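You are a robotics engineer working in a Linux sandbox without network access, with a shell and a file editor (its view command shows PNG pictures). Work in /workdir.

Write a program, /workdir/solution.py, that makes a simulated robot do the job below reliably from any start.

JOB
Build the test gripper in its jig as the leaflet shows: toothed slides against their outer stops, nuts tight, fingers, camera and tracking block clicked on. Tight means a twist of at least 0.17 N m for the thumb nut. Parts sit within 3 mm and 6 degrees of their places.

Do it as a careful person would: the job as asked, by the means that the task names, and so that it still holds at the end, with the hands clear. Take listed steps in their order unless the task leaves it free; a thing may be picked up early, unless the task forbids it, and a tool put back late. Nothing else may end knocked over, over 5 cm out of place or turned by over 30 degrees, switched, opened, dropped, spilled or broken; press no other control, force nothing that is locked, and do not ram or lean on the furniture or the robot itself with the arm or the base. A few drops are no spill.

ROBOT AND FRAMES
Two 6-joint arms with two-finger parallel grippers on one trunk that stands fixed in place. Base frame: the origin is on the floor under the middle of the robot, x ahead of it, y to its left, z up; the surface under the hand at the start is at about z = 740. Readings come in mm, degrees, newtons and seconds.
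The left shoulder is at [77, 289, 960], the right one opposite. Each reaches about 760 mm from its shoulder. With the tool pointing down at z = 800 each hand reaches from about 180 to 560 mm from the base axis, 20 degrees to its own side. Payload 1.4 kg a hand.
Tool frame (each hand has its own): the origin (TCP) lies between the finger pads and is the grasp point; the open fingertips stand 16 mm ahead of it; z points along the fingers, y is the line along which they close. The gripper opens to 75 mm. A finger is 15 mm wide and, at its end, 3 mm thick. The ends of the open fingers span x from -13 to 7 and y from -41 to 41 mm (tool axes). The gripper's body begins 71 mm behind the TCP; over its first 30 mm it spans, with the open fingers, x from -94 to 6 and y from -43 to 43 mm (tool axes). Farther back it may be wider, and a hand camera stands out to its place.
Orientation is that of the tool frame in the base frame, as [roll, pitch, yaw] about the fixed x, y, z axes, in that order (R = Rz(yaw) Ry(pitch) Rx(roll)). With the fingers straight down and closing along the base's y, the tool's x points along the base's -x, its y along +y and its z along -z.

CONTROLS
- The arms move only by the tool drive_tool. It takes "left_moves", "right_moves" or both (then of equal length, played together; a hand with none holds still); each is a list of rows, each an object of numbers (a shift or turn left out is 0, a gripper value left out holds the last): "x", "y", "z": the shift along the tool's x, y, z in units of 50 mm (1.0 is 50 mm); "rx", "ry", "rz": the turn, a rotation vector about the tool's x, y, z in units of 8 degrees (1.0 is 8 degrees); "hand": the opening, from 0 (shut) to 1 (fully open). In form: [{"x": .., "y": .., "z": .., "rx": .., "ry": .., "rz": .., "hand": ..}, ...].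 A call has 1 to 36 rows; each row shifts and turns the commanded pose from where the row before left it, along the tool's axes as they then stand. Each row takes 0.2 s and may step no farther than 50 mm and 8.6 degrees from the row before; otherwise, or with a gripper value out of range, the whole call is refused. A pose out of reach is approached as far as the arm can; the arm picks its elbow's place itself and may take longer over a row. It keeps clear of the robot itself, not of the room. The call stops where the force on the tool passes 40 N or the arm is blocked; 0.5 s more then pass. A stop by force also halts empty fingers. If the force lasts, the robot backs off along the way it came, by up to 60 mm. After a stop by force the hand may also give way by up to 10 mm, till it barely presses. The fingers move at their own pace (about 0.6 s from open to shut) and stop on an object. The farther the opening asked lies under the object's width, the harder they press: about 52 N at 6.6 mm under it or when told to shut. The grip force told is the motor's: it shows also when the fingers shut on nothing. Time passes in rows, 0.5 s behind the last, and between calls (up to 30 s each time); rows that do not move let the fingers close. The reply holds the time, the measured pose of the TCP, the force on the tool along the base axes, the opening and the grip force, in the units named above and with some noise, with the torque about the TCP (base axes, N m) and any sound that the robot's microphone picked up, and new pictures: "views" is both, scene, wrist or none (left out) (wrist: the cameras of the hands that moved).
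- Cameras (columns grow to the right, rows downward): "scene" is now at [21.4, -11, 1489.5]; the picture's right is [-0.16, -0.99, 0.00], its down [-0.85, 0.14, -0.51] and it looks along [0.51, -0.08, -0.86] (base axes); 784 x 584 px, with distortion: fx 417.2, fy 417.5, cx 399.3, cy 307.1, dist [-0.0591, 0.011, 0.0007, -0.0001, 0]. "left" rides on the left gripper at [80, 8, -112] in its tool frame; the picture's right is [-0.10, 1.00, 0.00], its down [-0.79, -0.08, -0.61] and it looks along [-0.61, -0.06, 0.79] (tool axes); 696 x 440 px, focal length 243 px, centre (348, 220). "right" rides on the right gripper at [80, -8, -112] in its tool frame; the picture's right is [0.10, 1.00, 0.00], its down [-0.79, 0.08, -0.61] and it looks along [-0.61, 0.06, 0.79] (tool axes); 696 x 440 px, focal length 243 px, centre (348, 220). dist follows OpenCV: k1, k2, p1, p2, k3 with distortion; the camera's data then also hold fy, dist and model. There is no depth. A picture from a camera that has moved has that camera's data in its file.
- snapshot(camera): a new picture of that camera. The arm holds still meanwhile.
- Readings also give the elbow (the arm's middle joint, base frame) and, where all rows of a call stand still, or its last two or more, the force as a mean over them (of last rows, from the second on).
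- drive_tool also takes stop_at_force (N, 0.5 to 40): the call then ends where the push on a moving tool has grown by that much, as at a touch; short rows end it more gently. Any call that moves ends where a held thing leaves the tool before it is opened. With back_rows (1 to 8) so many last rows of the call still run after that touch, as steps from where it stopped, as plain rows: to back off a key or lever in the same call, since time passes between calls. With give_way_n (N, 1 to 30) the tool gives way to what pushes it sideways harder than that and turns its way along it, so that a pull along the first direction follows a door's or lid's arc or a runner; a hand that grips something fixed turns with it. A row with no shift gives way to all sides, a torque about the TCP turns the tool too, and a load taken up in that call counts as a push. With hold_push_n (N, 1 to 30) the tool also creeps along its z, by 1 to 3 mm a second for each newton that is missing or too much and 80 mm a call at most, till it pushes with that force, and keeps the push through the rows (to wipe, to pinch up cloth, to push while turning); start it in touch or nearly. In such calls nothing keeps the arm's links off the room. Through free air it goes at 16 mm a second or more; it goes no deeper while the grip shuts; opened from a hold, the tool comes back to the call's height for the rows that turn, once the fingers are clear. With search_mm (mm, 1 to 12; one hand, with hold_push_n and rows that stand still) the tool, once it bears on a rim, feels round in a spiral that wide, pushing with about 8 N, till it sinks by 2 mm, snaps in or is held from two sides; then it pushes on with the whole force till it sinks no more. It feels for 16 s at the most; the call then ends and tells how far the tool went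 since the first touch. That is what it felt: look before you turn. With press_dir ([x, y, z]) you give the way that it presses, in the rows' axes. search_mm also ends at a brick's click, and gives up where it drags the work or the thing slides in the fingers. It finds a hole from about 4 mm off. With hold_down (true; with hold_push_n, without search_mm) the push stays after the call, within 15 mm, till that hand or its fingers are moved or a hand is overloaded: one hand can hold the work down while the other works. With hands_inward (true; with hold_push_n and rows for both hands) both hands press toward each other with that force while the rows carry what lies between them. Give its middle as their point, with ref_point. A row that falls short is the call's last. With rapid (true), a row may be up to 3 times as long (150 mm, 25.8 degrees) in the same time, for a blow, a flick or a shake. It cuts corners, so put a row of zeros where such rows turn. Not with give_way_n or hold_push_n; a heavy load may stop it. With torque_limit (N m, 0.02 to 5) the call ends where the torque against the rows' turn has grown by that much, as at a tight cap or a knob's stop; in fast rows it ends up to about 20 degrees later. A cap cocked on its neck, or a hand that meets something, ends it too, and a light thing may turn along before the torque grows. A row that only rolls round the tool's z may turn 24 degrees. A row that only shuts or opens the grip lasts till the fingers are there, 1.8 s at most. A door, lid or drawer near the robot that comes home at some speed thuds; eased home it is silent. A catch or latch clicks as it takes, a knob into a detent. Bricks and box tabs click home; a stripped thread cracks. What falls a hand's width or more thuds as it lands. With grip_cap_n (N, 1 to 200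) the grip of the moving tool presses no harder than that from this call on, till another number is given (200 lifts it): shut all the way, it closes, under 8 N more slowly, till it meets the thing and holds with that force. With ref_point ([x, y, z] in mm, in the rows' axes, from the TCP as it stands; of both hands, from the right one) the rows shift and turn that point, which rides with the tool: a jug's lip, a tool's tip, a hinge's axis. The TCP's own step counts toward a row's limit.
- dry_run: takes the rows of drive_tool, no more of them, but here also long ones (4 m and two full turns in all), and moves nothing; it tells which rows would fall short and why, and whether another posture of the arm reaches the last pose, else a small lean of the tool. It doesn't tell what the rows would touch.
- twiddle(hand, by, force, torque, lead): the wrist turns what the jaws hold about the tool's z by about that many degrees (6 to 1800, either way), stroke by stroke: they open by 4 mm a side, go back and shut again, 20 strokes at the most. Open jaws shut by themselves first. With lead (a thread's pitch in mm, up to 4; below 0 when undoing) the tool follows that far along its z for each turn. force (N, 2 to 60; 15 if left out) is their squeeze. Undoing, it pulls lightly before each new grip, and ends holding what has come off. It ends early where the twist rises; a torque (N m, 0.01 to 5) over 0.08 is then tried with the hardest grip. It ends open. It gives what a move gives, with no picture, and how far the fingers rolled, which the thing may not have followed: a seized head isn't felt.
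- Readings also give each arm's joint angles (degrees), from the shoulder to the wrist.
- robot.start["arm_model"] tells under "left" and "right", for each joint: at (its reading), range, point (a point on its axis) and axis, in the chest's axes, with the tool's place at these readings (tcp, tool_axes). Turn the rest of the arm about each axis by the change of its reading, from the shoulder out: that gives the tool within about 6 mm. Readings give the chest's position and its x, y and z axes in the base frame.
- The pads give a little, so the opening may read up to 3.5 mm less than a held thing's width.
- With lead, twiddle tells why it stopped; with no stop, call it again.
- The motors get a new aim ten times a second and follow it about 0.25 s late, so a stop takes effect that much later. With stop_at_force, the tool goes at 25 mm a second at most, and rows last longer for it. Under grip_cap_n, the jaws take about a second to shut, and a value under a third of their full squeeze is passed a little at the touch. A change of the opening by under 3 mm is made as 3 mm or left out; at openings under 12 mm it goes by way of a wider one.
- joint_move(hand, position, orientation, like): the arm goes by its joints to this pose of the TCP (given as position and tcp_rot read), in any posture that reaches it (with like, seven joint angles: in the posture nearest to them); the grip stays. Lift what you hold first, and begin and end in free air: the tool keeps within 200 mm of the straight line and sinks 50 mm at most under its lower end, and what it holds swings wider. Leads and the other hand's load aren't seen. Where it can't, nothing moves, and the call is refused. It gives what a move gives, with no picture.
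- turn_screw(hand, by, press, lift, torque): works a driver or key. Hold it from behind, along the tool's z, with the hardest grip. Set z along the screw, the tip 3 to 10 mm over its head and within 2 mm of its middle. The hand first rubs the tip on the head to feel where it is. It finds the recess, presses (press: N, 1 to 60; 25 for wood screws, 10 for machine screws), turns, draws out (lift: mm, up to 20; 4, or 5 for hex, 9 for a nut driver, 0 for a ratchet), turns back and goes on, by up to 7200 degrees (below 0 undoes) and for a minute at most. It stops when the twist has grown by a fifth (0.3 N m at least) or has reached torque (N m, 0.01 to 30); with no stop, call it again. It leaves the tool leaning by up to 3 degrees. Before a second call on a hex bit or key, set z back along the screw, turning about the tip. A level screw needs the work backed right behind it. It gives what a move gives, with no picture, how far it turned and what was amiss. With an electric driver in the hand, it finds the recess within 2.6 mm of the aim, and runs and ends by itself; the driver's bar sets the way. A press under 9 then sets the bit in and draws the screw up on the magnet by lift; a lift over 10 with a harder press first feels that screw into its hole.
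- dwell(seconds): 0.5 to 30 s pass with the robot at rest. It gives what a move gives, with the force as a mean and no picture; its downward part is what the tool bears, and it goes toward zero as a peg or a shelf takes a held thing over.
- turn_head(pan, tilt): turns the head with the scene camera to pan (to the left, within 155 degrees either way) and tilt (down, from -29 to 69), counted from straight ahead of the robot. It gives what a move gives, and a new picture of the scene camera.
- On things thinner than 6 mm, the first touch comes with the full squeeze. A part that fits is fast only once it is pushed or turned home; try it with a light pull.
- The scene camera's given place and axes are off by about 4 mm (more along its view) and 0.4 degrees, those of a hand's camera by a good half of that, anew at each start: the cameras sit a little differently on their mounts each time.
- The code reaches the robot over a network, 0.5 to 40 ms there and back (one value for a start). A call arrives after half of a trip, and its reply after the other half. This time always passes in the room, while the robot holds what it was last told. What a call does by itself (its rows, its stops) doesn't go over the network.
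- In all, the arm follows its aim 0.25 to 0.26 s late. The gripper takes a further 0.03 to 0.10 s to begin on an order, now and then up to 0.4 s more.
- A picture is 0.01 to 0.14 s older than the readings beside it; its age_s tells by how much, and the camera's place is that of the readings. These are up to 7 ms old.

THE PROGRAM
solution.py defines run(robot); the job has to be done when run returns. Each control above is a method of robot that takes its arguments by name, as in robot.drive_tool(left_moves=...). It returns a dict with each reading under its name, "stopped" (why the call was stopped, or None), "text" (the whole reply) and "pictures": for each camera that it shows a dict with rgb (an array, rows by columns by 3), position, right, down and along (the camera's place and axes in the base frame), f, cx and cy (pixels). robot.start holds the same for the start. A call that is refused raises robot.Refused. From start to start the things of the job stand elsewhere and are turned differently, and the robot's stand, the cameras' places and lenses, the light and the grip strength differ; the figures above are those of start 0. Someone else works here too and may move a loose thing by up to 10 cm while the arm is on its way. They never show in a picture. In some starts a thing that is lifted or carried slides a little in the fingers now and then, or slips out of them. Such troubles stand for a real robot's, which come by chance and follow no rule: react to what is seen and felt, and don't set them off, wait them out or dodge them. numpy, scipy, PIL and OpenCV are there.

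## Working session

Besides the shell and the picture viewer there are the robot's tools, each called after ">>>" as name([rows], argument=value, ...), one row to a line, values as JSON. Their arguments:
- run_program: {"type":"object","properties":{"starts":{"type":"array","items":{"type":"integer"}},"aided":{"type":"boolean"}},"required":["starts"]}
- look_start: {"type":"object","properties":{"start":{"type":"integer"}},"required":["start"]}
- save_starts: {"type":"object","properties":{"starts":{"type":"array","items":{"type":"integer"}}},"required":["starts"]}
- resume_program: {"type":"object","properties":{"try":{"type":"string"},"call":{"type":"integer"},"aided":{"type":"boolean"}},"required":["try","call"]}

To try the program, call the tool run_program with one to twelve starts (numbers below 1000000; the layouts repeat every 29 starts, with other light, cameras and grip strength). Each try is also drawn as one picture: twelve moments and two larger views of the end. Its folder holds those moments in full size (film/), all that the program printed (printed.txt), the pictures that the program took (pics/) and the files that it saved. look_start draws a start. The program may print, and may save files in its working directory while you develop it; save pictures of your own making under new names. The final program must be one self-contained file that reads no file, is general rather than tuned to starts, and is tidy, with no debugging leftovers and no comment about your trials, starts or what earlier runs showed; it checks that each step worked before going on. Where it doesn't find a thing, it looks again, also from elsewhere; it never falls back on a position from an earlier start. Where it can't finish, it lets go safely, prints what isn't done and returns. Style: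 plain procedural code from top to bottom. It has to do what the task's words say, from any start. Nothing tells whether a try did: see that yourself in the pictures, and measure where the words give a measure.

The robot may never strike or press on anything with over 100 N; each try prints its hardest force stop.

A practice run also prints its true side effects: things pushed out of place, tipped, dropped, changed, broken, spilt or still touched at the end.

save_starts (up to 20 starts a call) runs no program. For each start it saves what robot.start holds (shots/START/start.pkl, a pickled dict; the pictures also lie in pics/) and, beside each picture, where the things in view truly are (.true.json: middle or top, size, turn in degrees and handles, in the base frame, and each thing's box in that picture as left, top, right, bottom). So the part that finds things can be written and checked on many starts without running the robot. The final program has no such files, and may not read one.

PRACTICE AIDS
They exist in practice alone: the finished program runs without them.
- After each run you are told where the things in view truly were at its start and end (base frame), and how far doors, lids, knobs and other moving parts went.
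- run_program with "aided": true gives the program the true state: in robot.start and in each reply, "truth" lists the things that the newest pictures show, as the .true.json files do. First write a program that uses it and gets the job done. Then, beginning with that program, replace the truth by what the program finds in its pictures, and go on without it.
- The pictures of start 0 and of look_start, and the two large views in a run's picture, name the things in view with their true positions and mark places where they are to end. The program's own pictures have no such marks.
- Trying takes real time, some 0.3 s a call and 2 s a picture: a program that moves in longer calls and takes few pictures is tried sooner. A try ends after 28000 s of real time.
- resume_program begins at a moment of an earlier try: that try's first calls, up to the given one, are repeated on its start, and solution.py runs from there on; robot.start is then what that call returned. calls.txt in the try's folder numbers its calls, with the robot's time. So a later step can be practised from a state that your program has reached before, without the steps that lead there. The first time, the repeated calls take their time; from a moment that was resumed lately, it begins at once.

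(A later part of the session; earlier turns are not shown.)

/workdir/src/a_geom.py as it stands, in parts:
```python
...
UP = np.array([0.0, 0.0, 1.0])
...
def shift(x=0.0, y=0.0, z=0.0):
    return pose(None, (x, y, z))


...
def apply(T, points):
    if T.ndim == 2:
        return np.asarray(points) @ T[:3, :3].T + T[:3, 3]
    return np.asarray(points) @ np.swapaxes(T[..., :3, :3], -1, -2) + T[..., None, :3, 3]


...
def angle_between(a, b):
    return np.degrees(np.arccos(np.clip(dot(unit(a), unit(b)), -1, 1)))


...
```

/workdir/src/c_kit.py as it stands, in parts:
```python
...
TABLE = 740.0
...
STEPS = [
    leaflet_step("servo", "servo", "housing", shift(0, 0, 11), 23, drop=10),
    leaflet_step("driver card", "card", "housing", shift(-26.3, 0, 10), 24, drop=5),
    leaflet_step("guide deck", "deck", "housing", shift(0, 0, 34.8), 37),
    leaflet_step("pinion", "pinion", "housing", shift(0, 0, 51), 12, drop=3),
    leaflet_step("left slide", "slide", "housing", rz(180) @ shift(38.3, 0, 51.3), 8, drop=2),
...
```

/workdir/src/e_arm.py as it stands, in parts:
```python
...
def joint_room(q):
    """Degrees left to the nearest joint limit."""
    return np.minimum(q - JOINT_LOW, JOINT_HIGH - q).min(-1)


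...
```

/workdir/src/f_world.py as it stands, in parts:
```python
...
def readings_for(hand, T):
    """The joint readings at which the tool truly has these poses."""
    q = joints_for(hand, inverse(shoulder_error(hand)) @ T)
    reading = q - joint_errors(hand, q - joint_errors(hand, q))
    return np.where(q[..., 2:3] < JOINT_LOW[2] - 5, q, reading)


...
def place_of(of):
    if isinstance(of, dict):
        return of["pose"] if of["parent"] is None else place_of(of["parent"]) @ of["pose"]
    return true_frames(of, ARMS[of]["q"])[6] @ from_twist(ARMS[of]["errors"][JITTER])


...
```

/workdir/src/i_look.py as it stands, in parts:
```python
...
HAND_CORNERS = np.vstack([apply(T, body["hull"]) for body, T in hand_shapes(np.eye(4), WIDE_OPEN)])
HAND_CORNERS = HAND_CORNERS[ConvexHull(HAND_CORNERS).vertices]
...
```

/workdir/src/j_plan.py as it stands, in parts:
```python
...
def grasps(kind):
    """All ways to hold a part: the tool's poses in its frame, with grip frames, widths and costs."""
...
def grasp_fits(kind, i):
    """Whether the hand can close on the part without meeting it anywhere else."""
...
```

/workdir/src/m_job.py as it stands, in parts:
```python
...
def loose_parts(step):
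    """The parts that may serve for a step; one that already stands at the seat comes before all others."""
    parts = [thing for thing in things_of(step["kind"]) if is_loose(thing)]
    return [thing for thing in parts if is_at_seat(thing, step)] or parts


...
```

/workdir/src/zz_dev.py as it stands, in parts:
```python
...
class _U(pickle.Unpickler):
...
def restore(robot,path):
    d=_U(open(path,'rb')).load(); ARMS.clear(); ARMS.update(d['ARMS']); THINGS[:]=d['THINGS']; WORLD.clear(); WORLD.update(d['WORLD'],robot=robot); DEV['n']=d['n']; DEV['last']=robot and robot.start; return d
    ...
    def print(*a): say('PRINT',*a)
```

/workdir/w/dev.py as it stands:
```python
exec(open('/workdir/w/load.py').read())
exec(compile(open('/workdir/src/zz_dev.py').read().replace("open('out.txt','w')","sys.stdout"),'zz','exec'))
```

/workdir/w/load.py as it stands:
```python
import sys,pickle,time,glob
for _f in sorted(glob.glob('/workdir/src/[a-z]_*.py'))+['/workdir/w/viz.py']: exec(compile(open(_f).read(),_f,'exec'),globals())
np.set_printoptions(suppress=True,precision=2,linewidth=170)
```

```bash
cd /workdir && cat > w/t1.py <<'E'
exec(open('/workdir/w/dev.py').read())
restore(None,'/workdir/runs/047_start2/ck_s12.pkl')
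t=loose_parts(STEPS[12])[0]; d=grasps('finger'); tools=place_of(t)@d['tools']
for i in range(len(tools)):
    if tools[i][2,2]<0.02 and i%4==1 and tools[i][0,2]>0:
        q=readings_for('right',tools[i]); q2=readings_for('right',shift(z=30)@tools[i])
        if joint_room(q)>-15: print(i,d['grips'][i][:3,3],d['widths'][i],'lean',angle_between(tools[i][:3,2],-UP).round(),q.round(),q2.round(),'low',(apply(tools[i],HAND_CORNERS*[1,.5,1])[:,2].min()-TABLE).round(1),grasp_fits('finger',i))
E
python3 w/t1.py; python3 w/v.py 047_2 finger 60 $(ls runs/047_start2 | grep '^v00[3-7]' | head -0) 2>/dev/null; grep 'recognise' runs/047_start2/out.txt | head -20 | cut -c1-150
```

```text
217 [-9.  0. 44.] 8.1 lean 89.0 [-21.  71. 112. -97.  64.  18.] [-21.  64. 116. -95.  64.  18.] low -86.6 True
221 [-9.  0. 44.] 8.1 lean 80.0 [-21.  63. 113. -80.  61.  13.] [-21.  56. 116. -76.  61.  13.] low -66.8 True
225 [-9.  0. 44.] 8.1 lean 70.0 [-21.  57. 110. -60.  59.   8.] [-21.  51. 112. -56.  59.   8.] low -44.6 True
229 [-9.  0. 44.] 8.1 lean 61.0 [-21.  53. 103. -38.  58.   2.] [-21.  48. 104. -34.  58.   2.] low -20.8 True
233 [-9.  0. 44.] 8.1 lean 52.0 [-21.  53.  93. -16.  59.  -4.] [-21.  49.  93. -12.  59.  -4.] low -4.6 True
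237 [-9.  0. 44.] 8.1 lean 43.0 [-20.  57.  79.   6.  60.  -8.] [-20.  53.  78.  10.  60.  -8.] low -4.6 True
241 [-9.  0. 44.] 8.1 lean 34.0 [-19.  64.  59.  28.  62. -13.] [-19.  62.  57.  33.  62. -13.] low -4.3 True
245 [-9.  0. 44.] 8.1 lean 27.0 [-19.  87.  14.  68.  67. -16.] [-19.  84.  14.  71.  67. -16.] low -3.7 False
249 [-9.  0. 44.] 8.1 lean 21.0 [-18.  87.  14.  78.  70. -19.] [-18.  84.  14.  81.  70. -19.] low -2.7 False
337 [-9.  0. 44.] 16.0 lean 73.0 [  0.  65. 109. -63. 141. 121.] [  0.  59. 112. -60. 141. 121.] low -12.7 True
341 [-9.  0. 44.] 16.0 lean 75.0 [ -3.  67. 114. -78. 128. 114.] [ -3.  61. 117. -75. 129. 114.] low -18.8 True
345 [-9.  0. 44.] 16.0 lean 77.0 [ -7.  70. 115. -87. 115. 110.] [ -7.  63. 119. -85. 115. 110.] low -24.8 True
349 [-9.  0. 44.] 16.0 lean 80.0 [-12.  73. 115. -93. 101. 108.] [-12.  66. 119. -91. 101. 108.] low -30.5 True
353 [-9.  0. 44.] 16.0 lean 83.0 [-16.  76. 112. -97.  87. 107.] [-16.  69. 116. -95.  87. 107.] low -35.7 True
357 [-9.  0. 44.] 16.0 lean 86.0 [-21.  79. 107. -98.  73. 107.] [-21.  73. 112. -96.  74. 107.] low -40.4 True
361 [-9.  0. 44.] 16.0 lean 89.0 [-24.  83. 100. -98.  60. 108.] [-24.  76. 105. -96.  60. 108.] low -44.5 True
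509 [-9.  0. 44.] 16.0 lean 86.0 [ -8.  73. 114. -99.  86. -72.] [ -8.  67. 118. -97.  86. -72.] low -21.9 True
513 [-9.  0. 44.] 16.0 lean 83.0 [ -4.  71. 113. -93.  99. -71.] [ -4.  64. 117. -90.  99. -71.] low -14.2 True
517 [-9.  0. 44.] 16.0 lean 80.0 [ -0.  69. 110. -84. 112. -69.] [ -0.  63. 114. -82. 112. -69.] low -9.7 True
521 [-9.  0. 44.] 16.0 lean 77.0 [  2.  68. 105. -74. 125. -67.] [  2.  62. 108. -71. 125. -67.] low -9.8 True
525 [-9.  0. 44.] 16.0 lean 75.0 [  5.  68.  98. -60. 136. -62.] [  5.  62. 101. -57. 136. -62.] low -9.8 True
529 [-9.  0. 44.] 16.0 lean 73.0 [  6.  70.  87. -42. 145. -54.] [  6.  64.  90. -39. 145. -54.] low -9.7 True
533 [-9.  0. 44.] 16.0 lean 72.0 [  6.  73.  72. -16. 153. -42.] [  6.  68.  75. -14. 153. -42.] low -9.5 True
537 [-9.  0. 44.] 16.0 lean 71.0 [  6.  85.  42.  24. 159. -22.] [  6.  80.  45.  26. 159. -22.] low -9.1 True
541 [-9.  0. 44.] 16.0 lean 71.0 [  5.  99.  14.  74. 161.   5.] [  5.  96.  14.  77. 161.   5.] low -8.9 True
793 [0.  0.  8.5] 18.2 lean 89.0 [-20.  73. 101. -90.  65.  18.] [-20.  67. 105. -88.  65.  18.] low -90.0 False
797 [0.  0.  8.5] 18.2 lean 80.0 [-20.  66. 102. -73.  62.  13.] [-20.  60. 105. -70.  62.  13.] low -70.2 False
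801 [0.  0.  8.5] 18.2 lean 70.0 [-20.  61.  99. -53.  60.   8.] [-20.  56. 101. -50.  60.   8.] low -48.0 False
805 [0.  0.  8.5] 18.2 lean 61.0 [-20.  59.  91. -32.  59.   2.] [-20.  54.  92. -28.  59.   3.] low -24.3 False
809 [0.  0.  8.5] 18.2 lean 52.0 [-20.  60.  79. -10.  59.  -3.] [-20.  56.  79.  -6.  59.  -3.] low -8.0 False
813 [0.  0.  8.5] 18.2 lean 43.0 [-19.  65.  62.  13.  60.  -8.] [-19.  62.  61.  17.  60.  -8.] low -8.0 False
817 [0.  0.  8.5] 18.2 lean 34.0 [-18.  80.  28.  43.  63. -12.] [-18.  79.  24.  49.  63. -12.] low -7.7 True
821 [0.  0.  8.5] 18.2 lean 27.0 [-18.  88.  14.  67.  67. -16.] [-18.  85.  14.  70.  67. -16.] low -7.1 True
825 [0.  0.  8.5] 18.2 lean 21.0 [-17.  88.  14.  77.  70. -18.] [-17.  85.  14.  80.  70. -18.] low -6.1 True
909 [0.  0.  8.5] 16.0 lean 72.0 [  2.  69.  90. -35. 150. 132.] [  2.  63.  93. -32. 150. 132.] low -12.6 True
913 [0.  0.  8.5] 16.0 lean 73.0 [ -0.  69.  98. -56. 140. 121.] [ -0.  63. 102. -54. 140. 121.] low -16.1 True
917 [0.  0.  8.5] 16.0 lean 75.0 [ -4.  70. 103. -70. 128. 114.] [ -4.  64. 107. -68. 128. 114.] low -22.2 True
921 [0.  0.  8.5] 16.0 lean 77.0 [ -7.  72. 105. -80. 115. 110.] [ -7.  66. 109. -77. 115. 110.] low -28.2 True
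925 [0.  0.  8.5] 16.0 lean 80.0 [-12.  75. 105. -86. 102. 108.] [-12.  69. 109. -83. 102. 108.] low -33.9 True
929 [0.  0.  8.5] 16.0 lean 83.0 [-16.  78. 102. -89.  88. 107.] [-16.  72. 106. -87.  88. 107.] low -39.2 True
933 [0.  0.  8.5] 16.0 lean 86.0 [-20.  81.  97. -90.  74. 107.] [-20.  75. 102. -89.  74. 107.] low -43.8 True
937 [0.  0.  8.5] 16.0 lean 89.0 [-23.  85.  89. -90.  62. 108.] [-23.  79.  95. -89.  62. 108.] low -47.9 True
1081 [0.  0.  8.5] 16.0 lean 89.0 [-13.  78. 103. -96.  72. -72.] [-13.  72. 107. -94.  72. -72.] low -32.2 True
1085 [0.  0.  8.5] 16.0 lean 86.0 [ -9.  75. 104. -91.  86. -72.] [ -9.  69. 108. -89.  86. -72.] low -25.3 True
1089 [0.  0.  8.5] 16.0 lean 83.0 [ -5.  73. 103. -85.  99. -71.] [ -5.  67. 107. -83.  99. -71.] low -17.6 True
1093 [0.  0.  8.5] 16.0 lean 80.0 [ -1.  72.  99. -77. 112. -70.] [ -1.  66. 103. -74. 112. -70.] low -13.1 True
1097 [0.  0.  8.5] 16.0 lean 77.0 [  2.  72.  94. -66. 124. -67.] [  2.  66.  97. -64. 124. -67.] low -13.3 True
1101 [0.  0.  8.5] 16.0 lean 75.0 [  4.  73.  85. -53. 135. -62.] [  3.  67.  88. -50. 135. -62.] low -13.2 True
1105 [0.  0.  8.5] 16.0 lean 73.0 [  5.  76.  73. -35. 144. -55.] [  5.  70.  76. -33. 144. -55.] low -13.1 True
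1109 [0.  0.  8.5] 16.0 lean 72.0 [  5.  82.  54.  -8. 153. -43.] [  5.  77.  57.  -7. 153. -43.] low -12.9 True
1113 [0.  0.  8.5] 16.0 lean 71.0 [  4. 100.  14.  42. 159. -24.] [  4.  97.  14.  45. 159. -24.] low -12.5 True
1117 [0.  0.  8.5] 16.0 lean 71.0 [  4.  99.  14.  71. 161.   2.] [  4.  96.  14.  74. 161.   2.] low -12.3 True
[35 t86 r53]   recognise [404.  43. 750.] 7285 [2] -> ('deck', array([0., 0., 1.])) 3.8
[35 t86 r59]   recognise [371. 233. 750.] 1108 [1 4] -> ('servo', array([-0.,  0.,  1.])) 6.0
[35 t86 r68]   recognise [369. 174. 750.] 570 [1] -> ('block', array([0., 0., 1.])) 8.4
[37 t94 r75]   recognise [612.  81. 750.] 4430 [1] -> ('cover', array([0., 0., 1.])) 3.5
[39 t98 r83]   recognise [549. 346. 750.] 7927 [1 3] -> None 4.2
[39 t98 r89]   recognise [421. 336. 750.] 462 [3] -> ('pinion', array([-0.,  0.,  1.])) 6.0
[41 t104 r97]   recognise [537. 341. 750.] 8366 [1 3] -> None 4.2
[43 t107 r104]   recognise [535. 339. 750.] 8140 [1 3] -> None 4.9
[46 t116 r109]   recognise [ 525. -424.  750.] 1077 [3] -> None 1.6
[48 t119 r116]   recognise [ 625. -422.  750.] 1254 [2] -> ('finger', array([0.96, 0.17, 0.22])) 4.6
[48 t119 r121]   recognise [ 583. -376.  750.] 786 [2] -> ('finger', array([0.  , 1.  , 0.01])) 4.2
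[50 t124 r127]   recognise [ 509. -418.  750.] 993 [3] -> ('slide', array([ 0., -0.,  1.])) 1.9
[52 t127 r138]   recognise [ 442. -343.  750.] 637 [1] -> ('camera', array([0., 1., 0.])) 8.0
[54 t131 r143]   recognise [ 491. -282.  750.] 1037 [3] -> ('slide', array([0., 0., 1.])) 1.8
[56 t133 r150]   recognise [ 454. -179.  750.] 570 [3] -> ('nut', array([ 0., -0.,  1.])) 2.8
[56 t133 r151]   recognise [ 405. -249.  750.] 441 [4] -> ('tip', array([-0.,  0.,  1.])) 1.6
[58 t138 r158]   recognise [ 339. -150.  750.] 554 [3] -> ('nut', array([0., 0., 1.])) 4.3
[60 t142 r162]   recognise [ 419. -134.  750.] 455 [4] -> ('tip', array([0., 0., 1.])) 1.3
[64 t154 r171]   recognise [ 623. -423.  750.] 1108 [1 2] -> None 1.9
[66 t158 r174]   recognise [ 631. -423.  750.] 887 [2] -> ('finger', array([-0.22,  0.98, -0.02])) 1.0
```

```bash
cd /workdir && ./o 047_start2 150 | sed -n '/CHECKPOINT s3 /,/CHECKPOINT s4 /p' | grep -v 'hover' | cut -d']' -f2- | head -40;  ./o 047_start4 170 | sed -n '/CHECKPOINT s0 /,/TROUBLE/p'; L=1 ./o 047_start4 170 | grep -B3 -A4 'not where it was' | grep -v seated
```

```text
 CHECKPOINT s3 call 190
   seated? True [408.82 126.49 -50.74   0.2   -0.03 -17.15]
   bore True 0.7730333 29.478302
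 pinion plan left chain 1 cost 32.8 w 14 32 32 grip [ 0.   0.  18.5] tcp [11.69 -0.   26.35] lean 50 q [ 43.  58.  65.  18. 119.  32.]
   at grasp: miss [ 0.56 -1.4  -1.85 -0.45  0.2  -0.01] lag [-0.3  -0.42 -0.22  0.39  0.24 -0.19]
   at grasp: miss [ 1.96 -0.36  1.17 -0.05  0.04  0.36] lag [-0.33 -0.32 -0.02  0.1   0.25 -0.41]
   at grasp: miss [-1.37  0.52  0.41  0.12  0.03  0.12] lag [-0.19 -0.33 -0.15  0.19  0.24 -0.37]
   width 12.5 14 55.9
    SLID pinion [ 1.73  0.23  0.32  1.11 -8.58  4.26] 0.5282809709600536 0.5857576050397978
   in hand True [ 2.91  0.24 -0.46  1.12 -8.55  4.27] [1.6  0.32 0.43 0.85 1.43 1.13]
   dip [-1.25  0.55  8.66  0.19  0.04  0.31]
   pushed 0 [-1.84  0.61  8.45  0.09  0.51  0.76] [-0.8  1.8  1.9]
   pushed 6 [-1.06  0.49  4.46  0.43  0.68  0.8 ] [-0.3 -0.3  2.2]
   dip [-0.78  0.34  8.93  0.27  0.29  0.07]
   pushed 0 [-1.85  0.67  7.9   0.26  0.91  0.56] [-2.8  2.   1.9]
   pushed 6 [-1.33  0.48  4.57  0.31  0.94  1.02] [-0.3  0.6  1.6]
   dip [-0.14  0.85 10.05  0.35  0.59  0.15]
   dip [-1.61  0.54  8.38 -0.1   0.05  0.25]
   pushed 0 [-2.24  0.73  8.21 -0.04  0.78  0.77] [-1.  -0.1  1.5]
   pushed 6 [-1.47  0.34  4.37  0.39  0.35  0.68] [-0.3 -0.1  1. ]
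   dip [-2.25 -0.2  11.39  0.45  0.64  0.46]
   dip [-0.61  0.68  9.65  0.19  0.49  0.12]
   dip [ 0.83  0.21 10.82  0.43  0.61  0.3 ]
   dip [-4.84  2.07 12.51  0.7   0.83  0.2 ]
   dip [ 0.92  0.12 11.33  0.62  0.71  0.32]
   dip [-2.01  0.92  9.65  0.31  0.37  0.21]
   dip [-0.32  1.71 10.87  0.25  0.46  0.54]
   dip [-2.37  0.89 10.7   0.4   0.61  0.14]
 TROUBLE the pinion does not go in
   search seat (0.2730338230860948, (0.0, 1.0), array([ 1.13,  1.46, 14.74,  0.33, -0.52, -1.93]))
   seated? None [169.99 229.25 -49.9    0.88   0.18 -43.91]
   bore True 0.7532589 -3.9137073
 pinion plan right chain 1 cost 15.1 w 14 32 32 grip [ 0.   0.  18.5] tcp [-0.    5.17 28.32] lean 20 q [27. 52. 65. 39. 98. 26.]
   at grasp: miss [ 0.59 -0.24  0.4  -0.41 -0.15 -0.5 ] lag [-0.06 -0.29 -0.14  0.32 -0.27 -0.15]
   width 12.5 14 55.6
   in hand True [-0.09 -0.64  0.97  0.16  0.44 -4.63] [0.25 0.47 0.49 1.06 0.86 0.88]
   dip [-0.05 -0.61  7.21 -0.15 -0.02  0.02]
   pushed 0 [ 0.13 -0.73 -0.14 -0.19 -0.05  0.02] [ 0.5 -0.4  0.7]
   seated? True [ 0.12 -0.87 -0.13 -0.53  0.12 -0.24]
 CHECKPOINT s4 call 338
[52 t143 r150] CHECKPOINT s0 call 52
[54 t147 r153]   seated? True [-338.1   -90.71  -10.9    -0.07    0.08 -140.35]
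[54 t147 r159] servo plan left chain 2 cost 0.0 w 22 40 40 grip [10.  0. 26.] tcp [11.5 -0.  30. ] lean 0 q [ 37.  33. 114.  33.  91.  96.]
[59 t157 r164]   at grasp: miss [-0.02  1.32 -1.44 -0.04  0.13  0.28] lag [ 0.11 -0.44 -0.21  0.53 -0.32  0.27]
[61 t160 r166]   at grasp: miss [ 1.89 -1.48 -1.    0.13  0.1   0.17] lag [ 0.07 -0.7   0.1   0.61 -0.33  0.13]
[63 t163 r167]   at grasp: miss [-0.89  2.64  1.62  0.06 -0.02  0.1 ] lag [-0.07 -0.3  -0.33  0.64 -0.35 -0.07]
[63 t163 r167] TROUBLE the jaws did not get round the servo
[606 t1153 r943]   look scene  
[606 t1153 r943] tracking block plan left chain 1 cost 6.2 w 24.0 42.0 42.0 grip [ 0.  0. 13.] tcp [-5.3   0.   19.18] lean 30 q [ 26.  52.  74.  40.  64. -62.]
[609 t1158 r945]   look left bloc!42 nut56 slid?40 cove64 deck56 hous51 slid?40 jig69 [3.94, 4.19] GONE ['block']
[609 t1158 r945] TROUBLE the block is not where it was
[611 t1163 r947]   look scene  
[613 t1166 r949]   look left jig59 
[613 t1166 r951]   recognise [496. 183. 750.] 548 [1] -> ('block', array([-0.,  0.,  1.])) 2.5
[613 t1166 r952] tracking block plan left chain 1 cost 28.6 w 24.0 42.0 42.0 grip [ 0.  0. 13.] tcp [-5.3   0.   19.18] lean 30 q [ 25.  52.  74.  40.  64. -63.]
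[616 t1173 r954]   look left bloc!44 nut58 slid?39 cove65 deck56 hous50 slid?41 jig69 [4.17, 4.23] GONE ['block']
[616 t1173 r954] TROUBLE the block is not where it was
[618 t1177 r956]   look scene  
[620 t1181 r958]   look left jig56 
[620 t1181 r961]   recognise [495. 183. 750.] 565 [1] -> ('block', array([-0., -0.,  1.])) 2.2
[620 t1181 r963] tracking block plan left chain 2 cost 1.0 w 24.0 42.0 42.0 grip [ 0.  0. 13.] tcp [ 0.  -1.5 21. ] lean 0 q [41. 52. 81. 47. 91. 10.]
--
[667 t1255 r1016]   look scene  
[667 t1255 r1016] wrist camera plan right chain 1 cost 14.5 w 24 42 42 grip [ 0.   0.  12.5] tcp [-0.    7.68 15.2 ] lean 60 q [ 10.  49.  92.  21.  30. -68.]
[670 t1262 r1018]   look right came!2 fing77 fing68 rack53 deck47 hous53 jig64 [3.59, 3.63] GONE ['camera']
[670 t1262 r1018] TROUBLE the camera is not where it was
[672 t1267 r1021]   look scene  
[674 t1270 r1023]   look right hous61 jig64 rack64 deck64 cove74 slid56 tip88 
[674 t1270 r1025]   recognise [ 463. -202.  750.] 639 [1] -> ('camera', array([0., 1., 0.])) 1.7
[674 t1270 r1025] wrist camera plan right chain 2 cost 1.0 w 24 42 42 grip [ 0.   0.  12.5] tcp [-0.  8. 11.] lean 0 q [ 52.  51.  83.  47.  88. -97.]
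```

```bash
cd /workdir && ls && wc -l src/*.py
```

```text
__pycache__
build.sh
mk
o
old
pics
runs
shots
solution.py
src
start0
w
x
   151 src/a_geom.py
   202 src/b_shapes.py
   236 src/c_kit.py
   187 src/d_edges.py
   100 src/e_arm.py
   277 src/f_world.py
   208 src/g_find.py
   150 src/h_move.py
   261 src/i_look.py
   143 src/j_plan.py
   246 src/k_work.py
    68 src/l_nuts.py
   175 src/m_job.py
    56 src/zz_dev.py
  2460 total
```

```bash
cd /workdir && cat src/a_geom.py src/b_shapes.py
```

```text
"""Builds the test gripper in its jig with two arms, following the leaflet.

The parts are known by their dimensions. They are found by colour in the head camera's picture and measured by
fitting their edges to the hand cameras' pictures. One Kalman filter keeps their places and the arms' reading errors.
Each part is picked, regrasped on the table where need be, lined up over its seat by sight and pushed home by feel.
"""

import contextlib
import itertools

import cv2
import numpy as np
from scipy.spatial import ConvexHull
from scipy.spatial.transform import Rotation

# ---------------------------------------------------------------------------
# Poses: 4 x 4 matrices, millimetres and degrees
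# ---------------------------------------------------------------------------

UP = np.array([0.0, 0.0, 1.0])


def pose(R=None, p=(0, 0, 0)):
    T = np.eye(4)
    if R is not None:
        T[:3, :3] = R
    T[:3, 3] = p
    return T


def shift(x=0.0, y=0.0, z=0.0):
    return pose(None, (x, y, z))


def axis_turn(i, j, degrees):
    a = np.radians(degrees)
    T = np.zeros(np.shape(a) + (4, 4)) + np.eye(4)
    T[..., i, i] = T[..., j, j] = np.cos(a)
    T[..., j, i] = np.sin(a)
    T[..., i, j] = -T[..., j, i]
    return T


def rx(degrees):
    return axis_turn(1, 2, degrees)


def ry(degrees):
    return axis_turn(2, 0, degrees)


def rz(degrees):
    return axis_turn(0, 1, degrees)


def inverse(T):
    result = np.array(T)
    result[..., :3, :3] = np.swapaxes(T[..., :3, :3], -1, -2)
    result[..., :3, 3:] = -result[..., :3, :3] @ T[..., :3, 3:]
    return result


def apply(T, points):
    if T.ndim == 2:
        return np.asarray(points) @ T[:3, :3].T + T[:3, 3]
    return np.asarray(points) @ np.swapaxes(T[..., :3, :3], -1, -2) + T[..., None, :3, 3]


def about(point, T):
    """The motion T made about a point instead of the origin."""
    return pose(None, point) @ T @ pose(None, -np.asarray(point, float))


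def from_twist(v):
    """Pose from a shift (first three values) and a rotation vector (last three)."""
    return pose(cv2.Rodrigues(np.radians(np.array(v[3:], float)))[0], v[:3])


def from_twists(rows):
    T = np.tile(np.eye(4), (len(rows), 1, 1))
    T[:, :3, :3], T[:, :3, 3] = Rotation.from_rotvec(rows[:, 3:], degrees=True).as_matrix(), rows[:, :3]
    return T


def to_twist(T):
    R = T[:3, :3]
    w = np.array([R[2, 1] - R[1, 2], R[0, 2] - R[2, 0], R[1, 0] - R[0, 1]]) / 2
    s, c = length(w), (np.trace(R) - 1) / 2
    if c < -0.9:
        return np.r_[T[:3, 3], Rotation.from_matrix(R).as_rotvec(degrees=True)]
    return np.r_[T[:3, 3], np.degrees(w * (np.arctan2(s, c) / s if s > 1e-9 else 1))]


def adjoint(T):
    """Carries a small twist from the frame T into the frame in which T is given."""
    A = np.zeros((6, 6))
    A[:3, :3] = A[3:, 3:] = T[:3, :3]
    x, y, z = np.radians(T[:3, 3])
    A[:3, 3:] = np.array([[0, -z, y], [z, 0, -x], [-y, x, 0]]) @ T[:3, :3]
    return A


def turn_onto(a, b):
    """The shortest turn that takes the direction a to b."""
    return pose(Rotation.align_vectors([b], [a])[0].as_matrix())


def between(A, B, fraction):
    return A @ from_twist(fraction * to_twist(inverse(A) @ B))


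def length(v):
    return float(np.sqrt(np.dot(v, v)))


def dot(a, b):
    return np.einsum("...i,...i->...", a, b)


def unit(v):
    v = np.asarray(v, float)
    return v / np.maximum(np.sqrt(dot(v, v)), 1e-9)[..., None]


def cross(a, b):
    return a[..., [1, 2, 0]] * b[..., [2, 0, 1]] - a[..., [2, 0, 1]] * b[..., [1, 2, 0]]


def angle_between(a, b):
    return np.degrees(np.arccos(np.clip(dot(unit(a), unit(b)), -1, 1)))


def gap(A, B):
    """Distance and angle between two poses."""
    v = to_twist(inverse(A) @ B)
    return length(v[:3]), length(v[3:])


def heading(v):
    return np.degrees(np.arctan2(v[..., 1], v[..., 0]))


def wrap(degrees, period=360.0):
    return (degrees + period / 2) % period - period / 2


def thinned(count, most):
    """At most so many evenly spread indices."""
    return np.linspace(0, count - 1, min(most, count)).astype(int)


# ---------------------------------------------------------------------------
# Shapes: convex solids (they hide and collide) with sampled edges (they are seen)
# An edge sample is a row: axis point, tangent, two face normals, radius, kind.
# ---------------------------------------------------------------------------

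CREASE, SMOOTH, MARK = 0, 1, 2
EDGE_STEP = 2.0


def edge_rows(points, tangent, first, second, radius, kind):
    rows = np.zeros((len(points), 14))
    rows[:, 0:3], rows[:, 3:6], rows[:, 6:9], rows[:, 9:12] = points, tangent, first, second
    rows[:, 12], rows[:, 13] = radius, kind
    return rows


def spread(a, b, keep_off=0.5):
    """Evenly spaced points between a and b."""
    a, b = np.asarray(a, float), np.asarray(b, float)
    span = length(b - a)
    count = int(max(0.0, span - 2 * keep_off) / EDGE_STEP + 0.613)
    keep = min(0.5, keep_off / max(span, 1e-6))
    return a + np.outer(keep + (1 - 2 * keep) * (np.arange(count) + 0.5) / max(count, 1), b - a)


def contour(corners, radius):
    """Samples and outward normals of a counter-clockwise polygon with rounded corners, and the corners' arcs."""
    corners = np.array(corners, float)
    along = unit(np.roll(corners, -1, 0) - corners)
    out = np.c_[along[:, 1], -along[:, 0]]
    before = np.roll(out, 1, 0)
    centres = corners - radius * (out + before) / (1 + dot(out, before))[:, None]
    points, normals = [], []
    for i, centre in enumerate(centres):
        side = spread(centre, centres[(i + 1) % len(centres)], 0.0 if radius > 1.5 else 0.5)
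        start = heading(before[i])
        sweep = wrap(heading(out[i]) - start)
        count = int(np.radians(sweep) * radius / EDGE_STEP + 0.613) if radius > 1.5 else 0
        angles = np.radians(start + sweep * (np.arange(count) + 0.5) / max(count, 1))
        arc = np.c_[np.cos(angles), np.sin(angles)]
        points += [centre + radius * arc, side + radius * out[i]]
        normals += [arc, np.tile(out[i], (len(side), 1))]
    return np.vstack(points), lifted(np.vstack(normals), 0), list(zip(centres, before, out))


def lifted(points, z):
    return np.c_[points, np.full(len(points), float(z))]


def prism(corners, z0, z1, radius=0.0, bevel=0.0):
    """A convex polygon drawn up from z0 to z1, with rounded corners and bevelled rims."""
    points, normals, arcs = contour(corners, radius)
    ease = 1.7 * bevel
    rows = [edge_rows(lifted(points, z) - ease * (normals + way * UP), cross(UP, normals), way * UP, normals, ease,
                      CREASE) for z, way in ((z0, -1), (z1, 1))]
    planes, rim = [[0, 0, 1, z1], [0, 0, -1, -z0]], []
    for centre, before, after in arcs:
        line = spread([*centre, z0], [*centre, z1], 0.4 + bevel)
        rows.append(edge_rows(line, UP, [*before, 0], [*after, 0], radius, SMOOTH if radius > 1.5 else CREASE))
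        for n in [after] + [unit(a * before + (3 - a) * after) for a in (1, 2) if radius > 1.5]:
            planes.append([*n, 0, n @ centre + radius])
            rim.append(centre + radius * n)
        rim += [centre + radius * before] * (radius > 0)
    return [dict(edges=np.vstack(rows), planes=np.array(planes, float),
                 hull=np.vstack([lifted(rim, z0), lifted(rim, z1)]))]


def rectangle(x0, x1, y0, y1):
    return [(x0, y0), (x1, y0), (x1, y1), (x0, y1)]


def box(x0, x1, y0, y1, z0, z1, radius=0.0, bevel=0.0):
    return prism(rectangle(x0, x1, y0, y1), z0, z1, radius, bevel)


def square(x, y, side, z0, z1, radius=0.0, bevel=0.0):
    return box(x - side / 2, x + side / 2, y - side / 2, y + side / 2, z0, z1, radius, bevel)


def rod(x, y, diameter, z0, z1, bevel=0.0):
    return square(x, y, diameter, z0, z1, diameter / 2 - 1e-3, bevel)


def convex(points):
    """The convex solid round some points."""
    hull = ConvexHull(np.array(points, float))
    normals, rows = hull.equations[:, :3], []
    for i, j in ((i, j) for i, others in enumerate(hull.neighbors) for j in others if i < j):
        bend = angle_between(normals[i], normals[j])
        if bend > 0.5:
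            a, b = hull.points[np.intersect1d(hull.simplices[i], hull.simplices[j])]
            rows.append(edge_rows(spread(a, b), unit(b - a), normals[i], normals[j], 0, CREASE if bend > 25 else SMOOTH))
    planes = np.unique((hull.equations * [1, 1, 1, -1]).round(4), axis=0)
    return [dict(edges=np.vstack(rows), planes=planes, hull=hull.points[hull.vertices])]


def post(x, y, side, z0, z1, chamfer):
    """A square post with a chamfered end."""
    rings = [(side / 2, z0), (side / 2, z1 - chamfer), (side / 2 - chamfer, z1)]
    return convex([(x + a * half, y + b * half, z) for half, z in rings for a in (-1, 1) for b in (-1, 1)])


def mark(corners, z, radius=0.0):
    """The outline of a hole or of a print on a face that looks up."""
    points, normals, _ = contour(corners, radius)
    return [dict(edges=edge_rows(lifted(points, z), cross(UP, normals), UP, UP, 0, MARK))]


def square_mark(x, y, side, z, radius=0.0):
    return mark(rectangle(x - side / 2, x + side / 2, y - side / 2, y + side / 2), z, radius)


def round_mark(x, y, diameter, z):
    return square_mark(x, y, diameter, z, diameter / 2 - 1e-3)


def band(corners, z, radius):
    """A level line round an upright wall."""
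    points, normals, _ = contour(corners, radius)
    return [dict(edges=edge_rows(lifted(points, z), cross(UP, normals), normals, normals, 0, MARK))]


def moved(T, pieces):
    result = []
    for piece in pieces:
        edges = piece["edges"].copy()
        edges[:, :3] = apply(T, edges[:, :3])
        for i in (3, 6, 9):
            edges[:, i:i + 3] = edges[:, i:i + 3] @ T[:3, :3].T
        result.append(dict(edges=edges))
        if "planes" in piece:
            normals = piece["planes"][:, :3] @ T[:3, :3].T
            result[-1].update(planes=np.c_[normals, piece["planes"][:, 3] + normals @ T[:3, 3]],
                              hull=apply(T, piece["hull"]))
    return result


def twice(pieces):
    """The pieces and their copy half a turn round."""
    return pieces + moved(rz(180), pieces)


def shape(pieces, filling=None):
    """Joins pieces, less the edges at which a face runs on into another piece. A hollow thing names its filling."""
    solids = [p for p in pieces if "planes" in p]
    kept = []
    for piece in pieces:
        e = piece["edges"]
        keep = np.ones(len(e), bool)
        for other in solids:
            if other is not piece and "planes" in piece:
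                for a, b in ((e[:, 6:9], e[:, 9:12]), (e[:, 9:12], e[:, 6:9])):
                    probe = e[:, :3] + (e[:, 12:13] + 0.3) * a + np.where(e[:, 13:] == SMOOTH, 0, e[:, 12:13] - 0.1) * b
                    keep &= (probe @ other["planes"][:, :3].T - other["planes"][:, 3]).max(1) > 0
        kept.append(e[keep])
    solids = filling or solids
    most = max(len(s["planes"]) for s in solids)
    hull = np.vstack([s["hull"] for s in solids])
    centre = (hull.min(0) + hull.max(0)) / 2
    reach = np.linalg.norm(hull - centre, axis=1).max()
    rims = np.vstack([s["edges"] for s in solids])
    probes = np.vstack([hull, rims[:, :3] + rims[:, 12:13] * unit(rims[:, 6:9] + rims[:, 9:12])])
    cells = np.floor(probes / np.clip(reach / 10, 3.0, 20.0))
    return dict(edges=np.vstack(kept), hulls=[s["hull"] for s in solids], centre=centre, reach=reach,
                planes=np.array([np.resize(s["planes"], (most, 4)) for s in solids]),
                hull=hull[ConvexHull(hull).vertices], probes=probes[np.unique(cells, axis=0, return_index=True)[1]])


def distance_to(body, points):
    """How far at least points lie outside a shape, in its frame; negative inside."""
    planes = body["planes"]
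    heights = planes[..., :3].reshape(-1, 3) @ points.T - planes[..., 3].reshape(-1, 1)
    return heights.reshape(len(planes), -1, len(points)).max(1).min(0)


def least_distances(body, T, groups):
    """For each group of points, how far at least it lies outside a shape at a pose; exact only near it."""
    points = apply(inverse(T), groups)
    distances = np.linalg.norm(points - body["centre"], axis=-1) - body["reach"]
    near = distances < 50
    if near.any():
        distances[near] = distance_to(body, points[near])
    return distances.min(-1)


def clearance(first, second, enough):
    """The least distance between two lists of (shape, pose), up to a distance that is enough."""
    least = enough
    centres = np.array([apply(T, body["centre"]) for body, T in second]).reshape(-1, 3)
    reaches = np.array([body["reach"] for body, _ in second])
    for body, T in first:
        apart = np.linalg.norm(centres - apply(T, body["centre"]), axis=1) - reaches - body["reach"]
        for other, U in (second[i] for i in np.flatnonzero(apart < least)):
            relative = inverse(U) @ T
            for a, b, into in ((body, other, relative), (other, body, inverse(relative))):
                points = apply(into, a["probes"])
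                points = points[np.linalg.norm(points - b["centre"], axis=1) < b["reach"] + max(least, 0)]
                if len(points):
                    least = min(least, distance_to(b, points).min())
    return least
```

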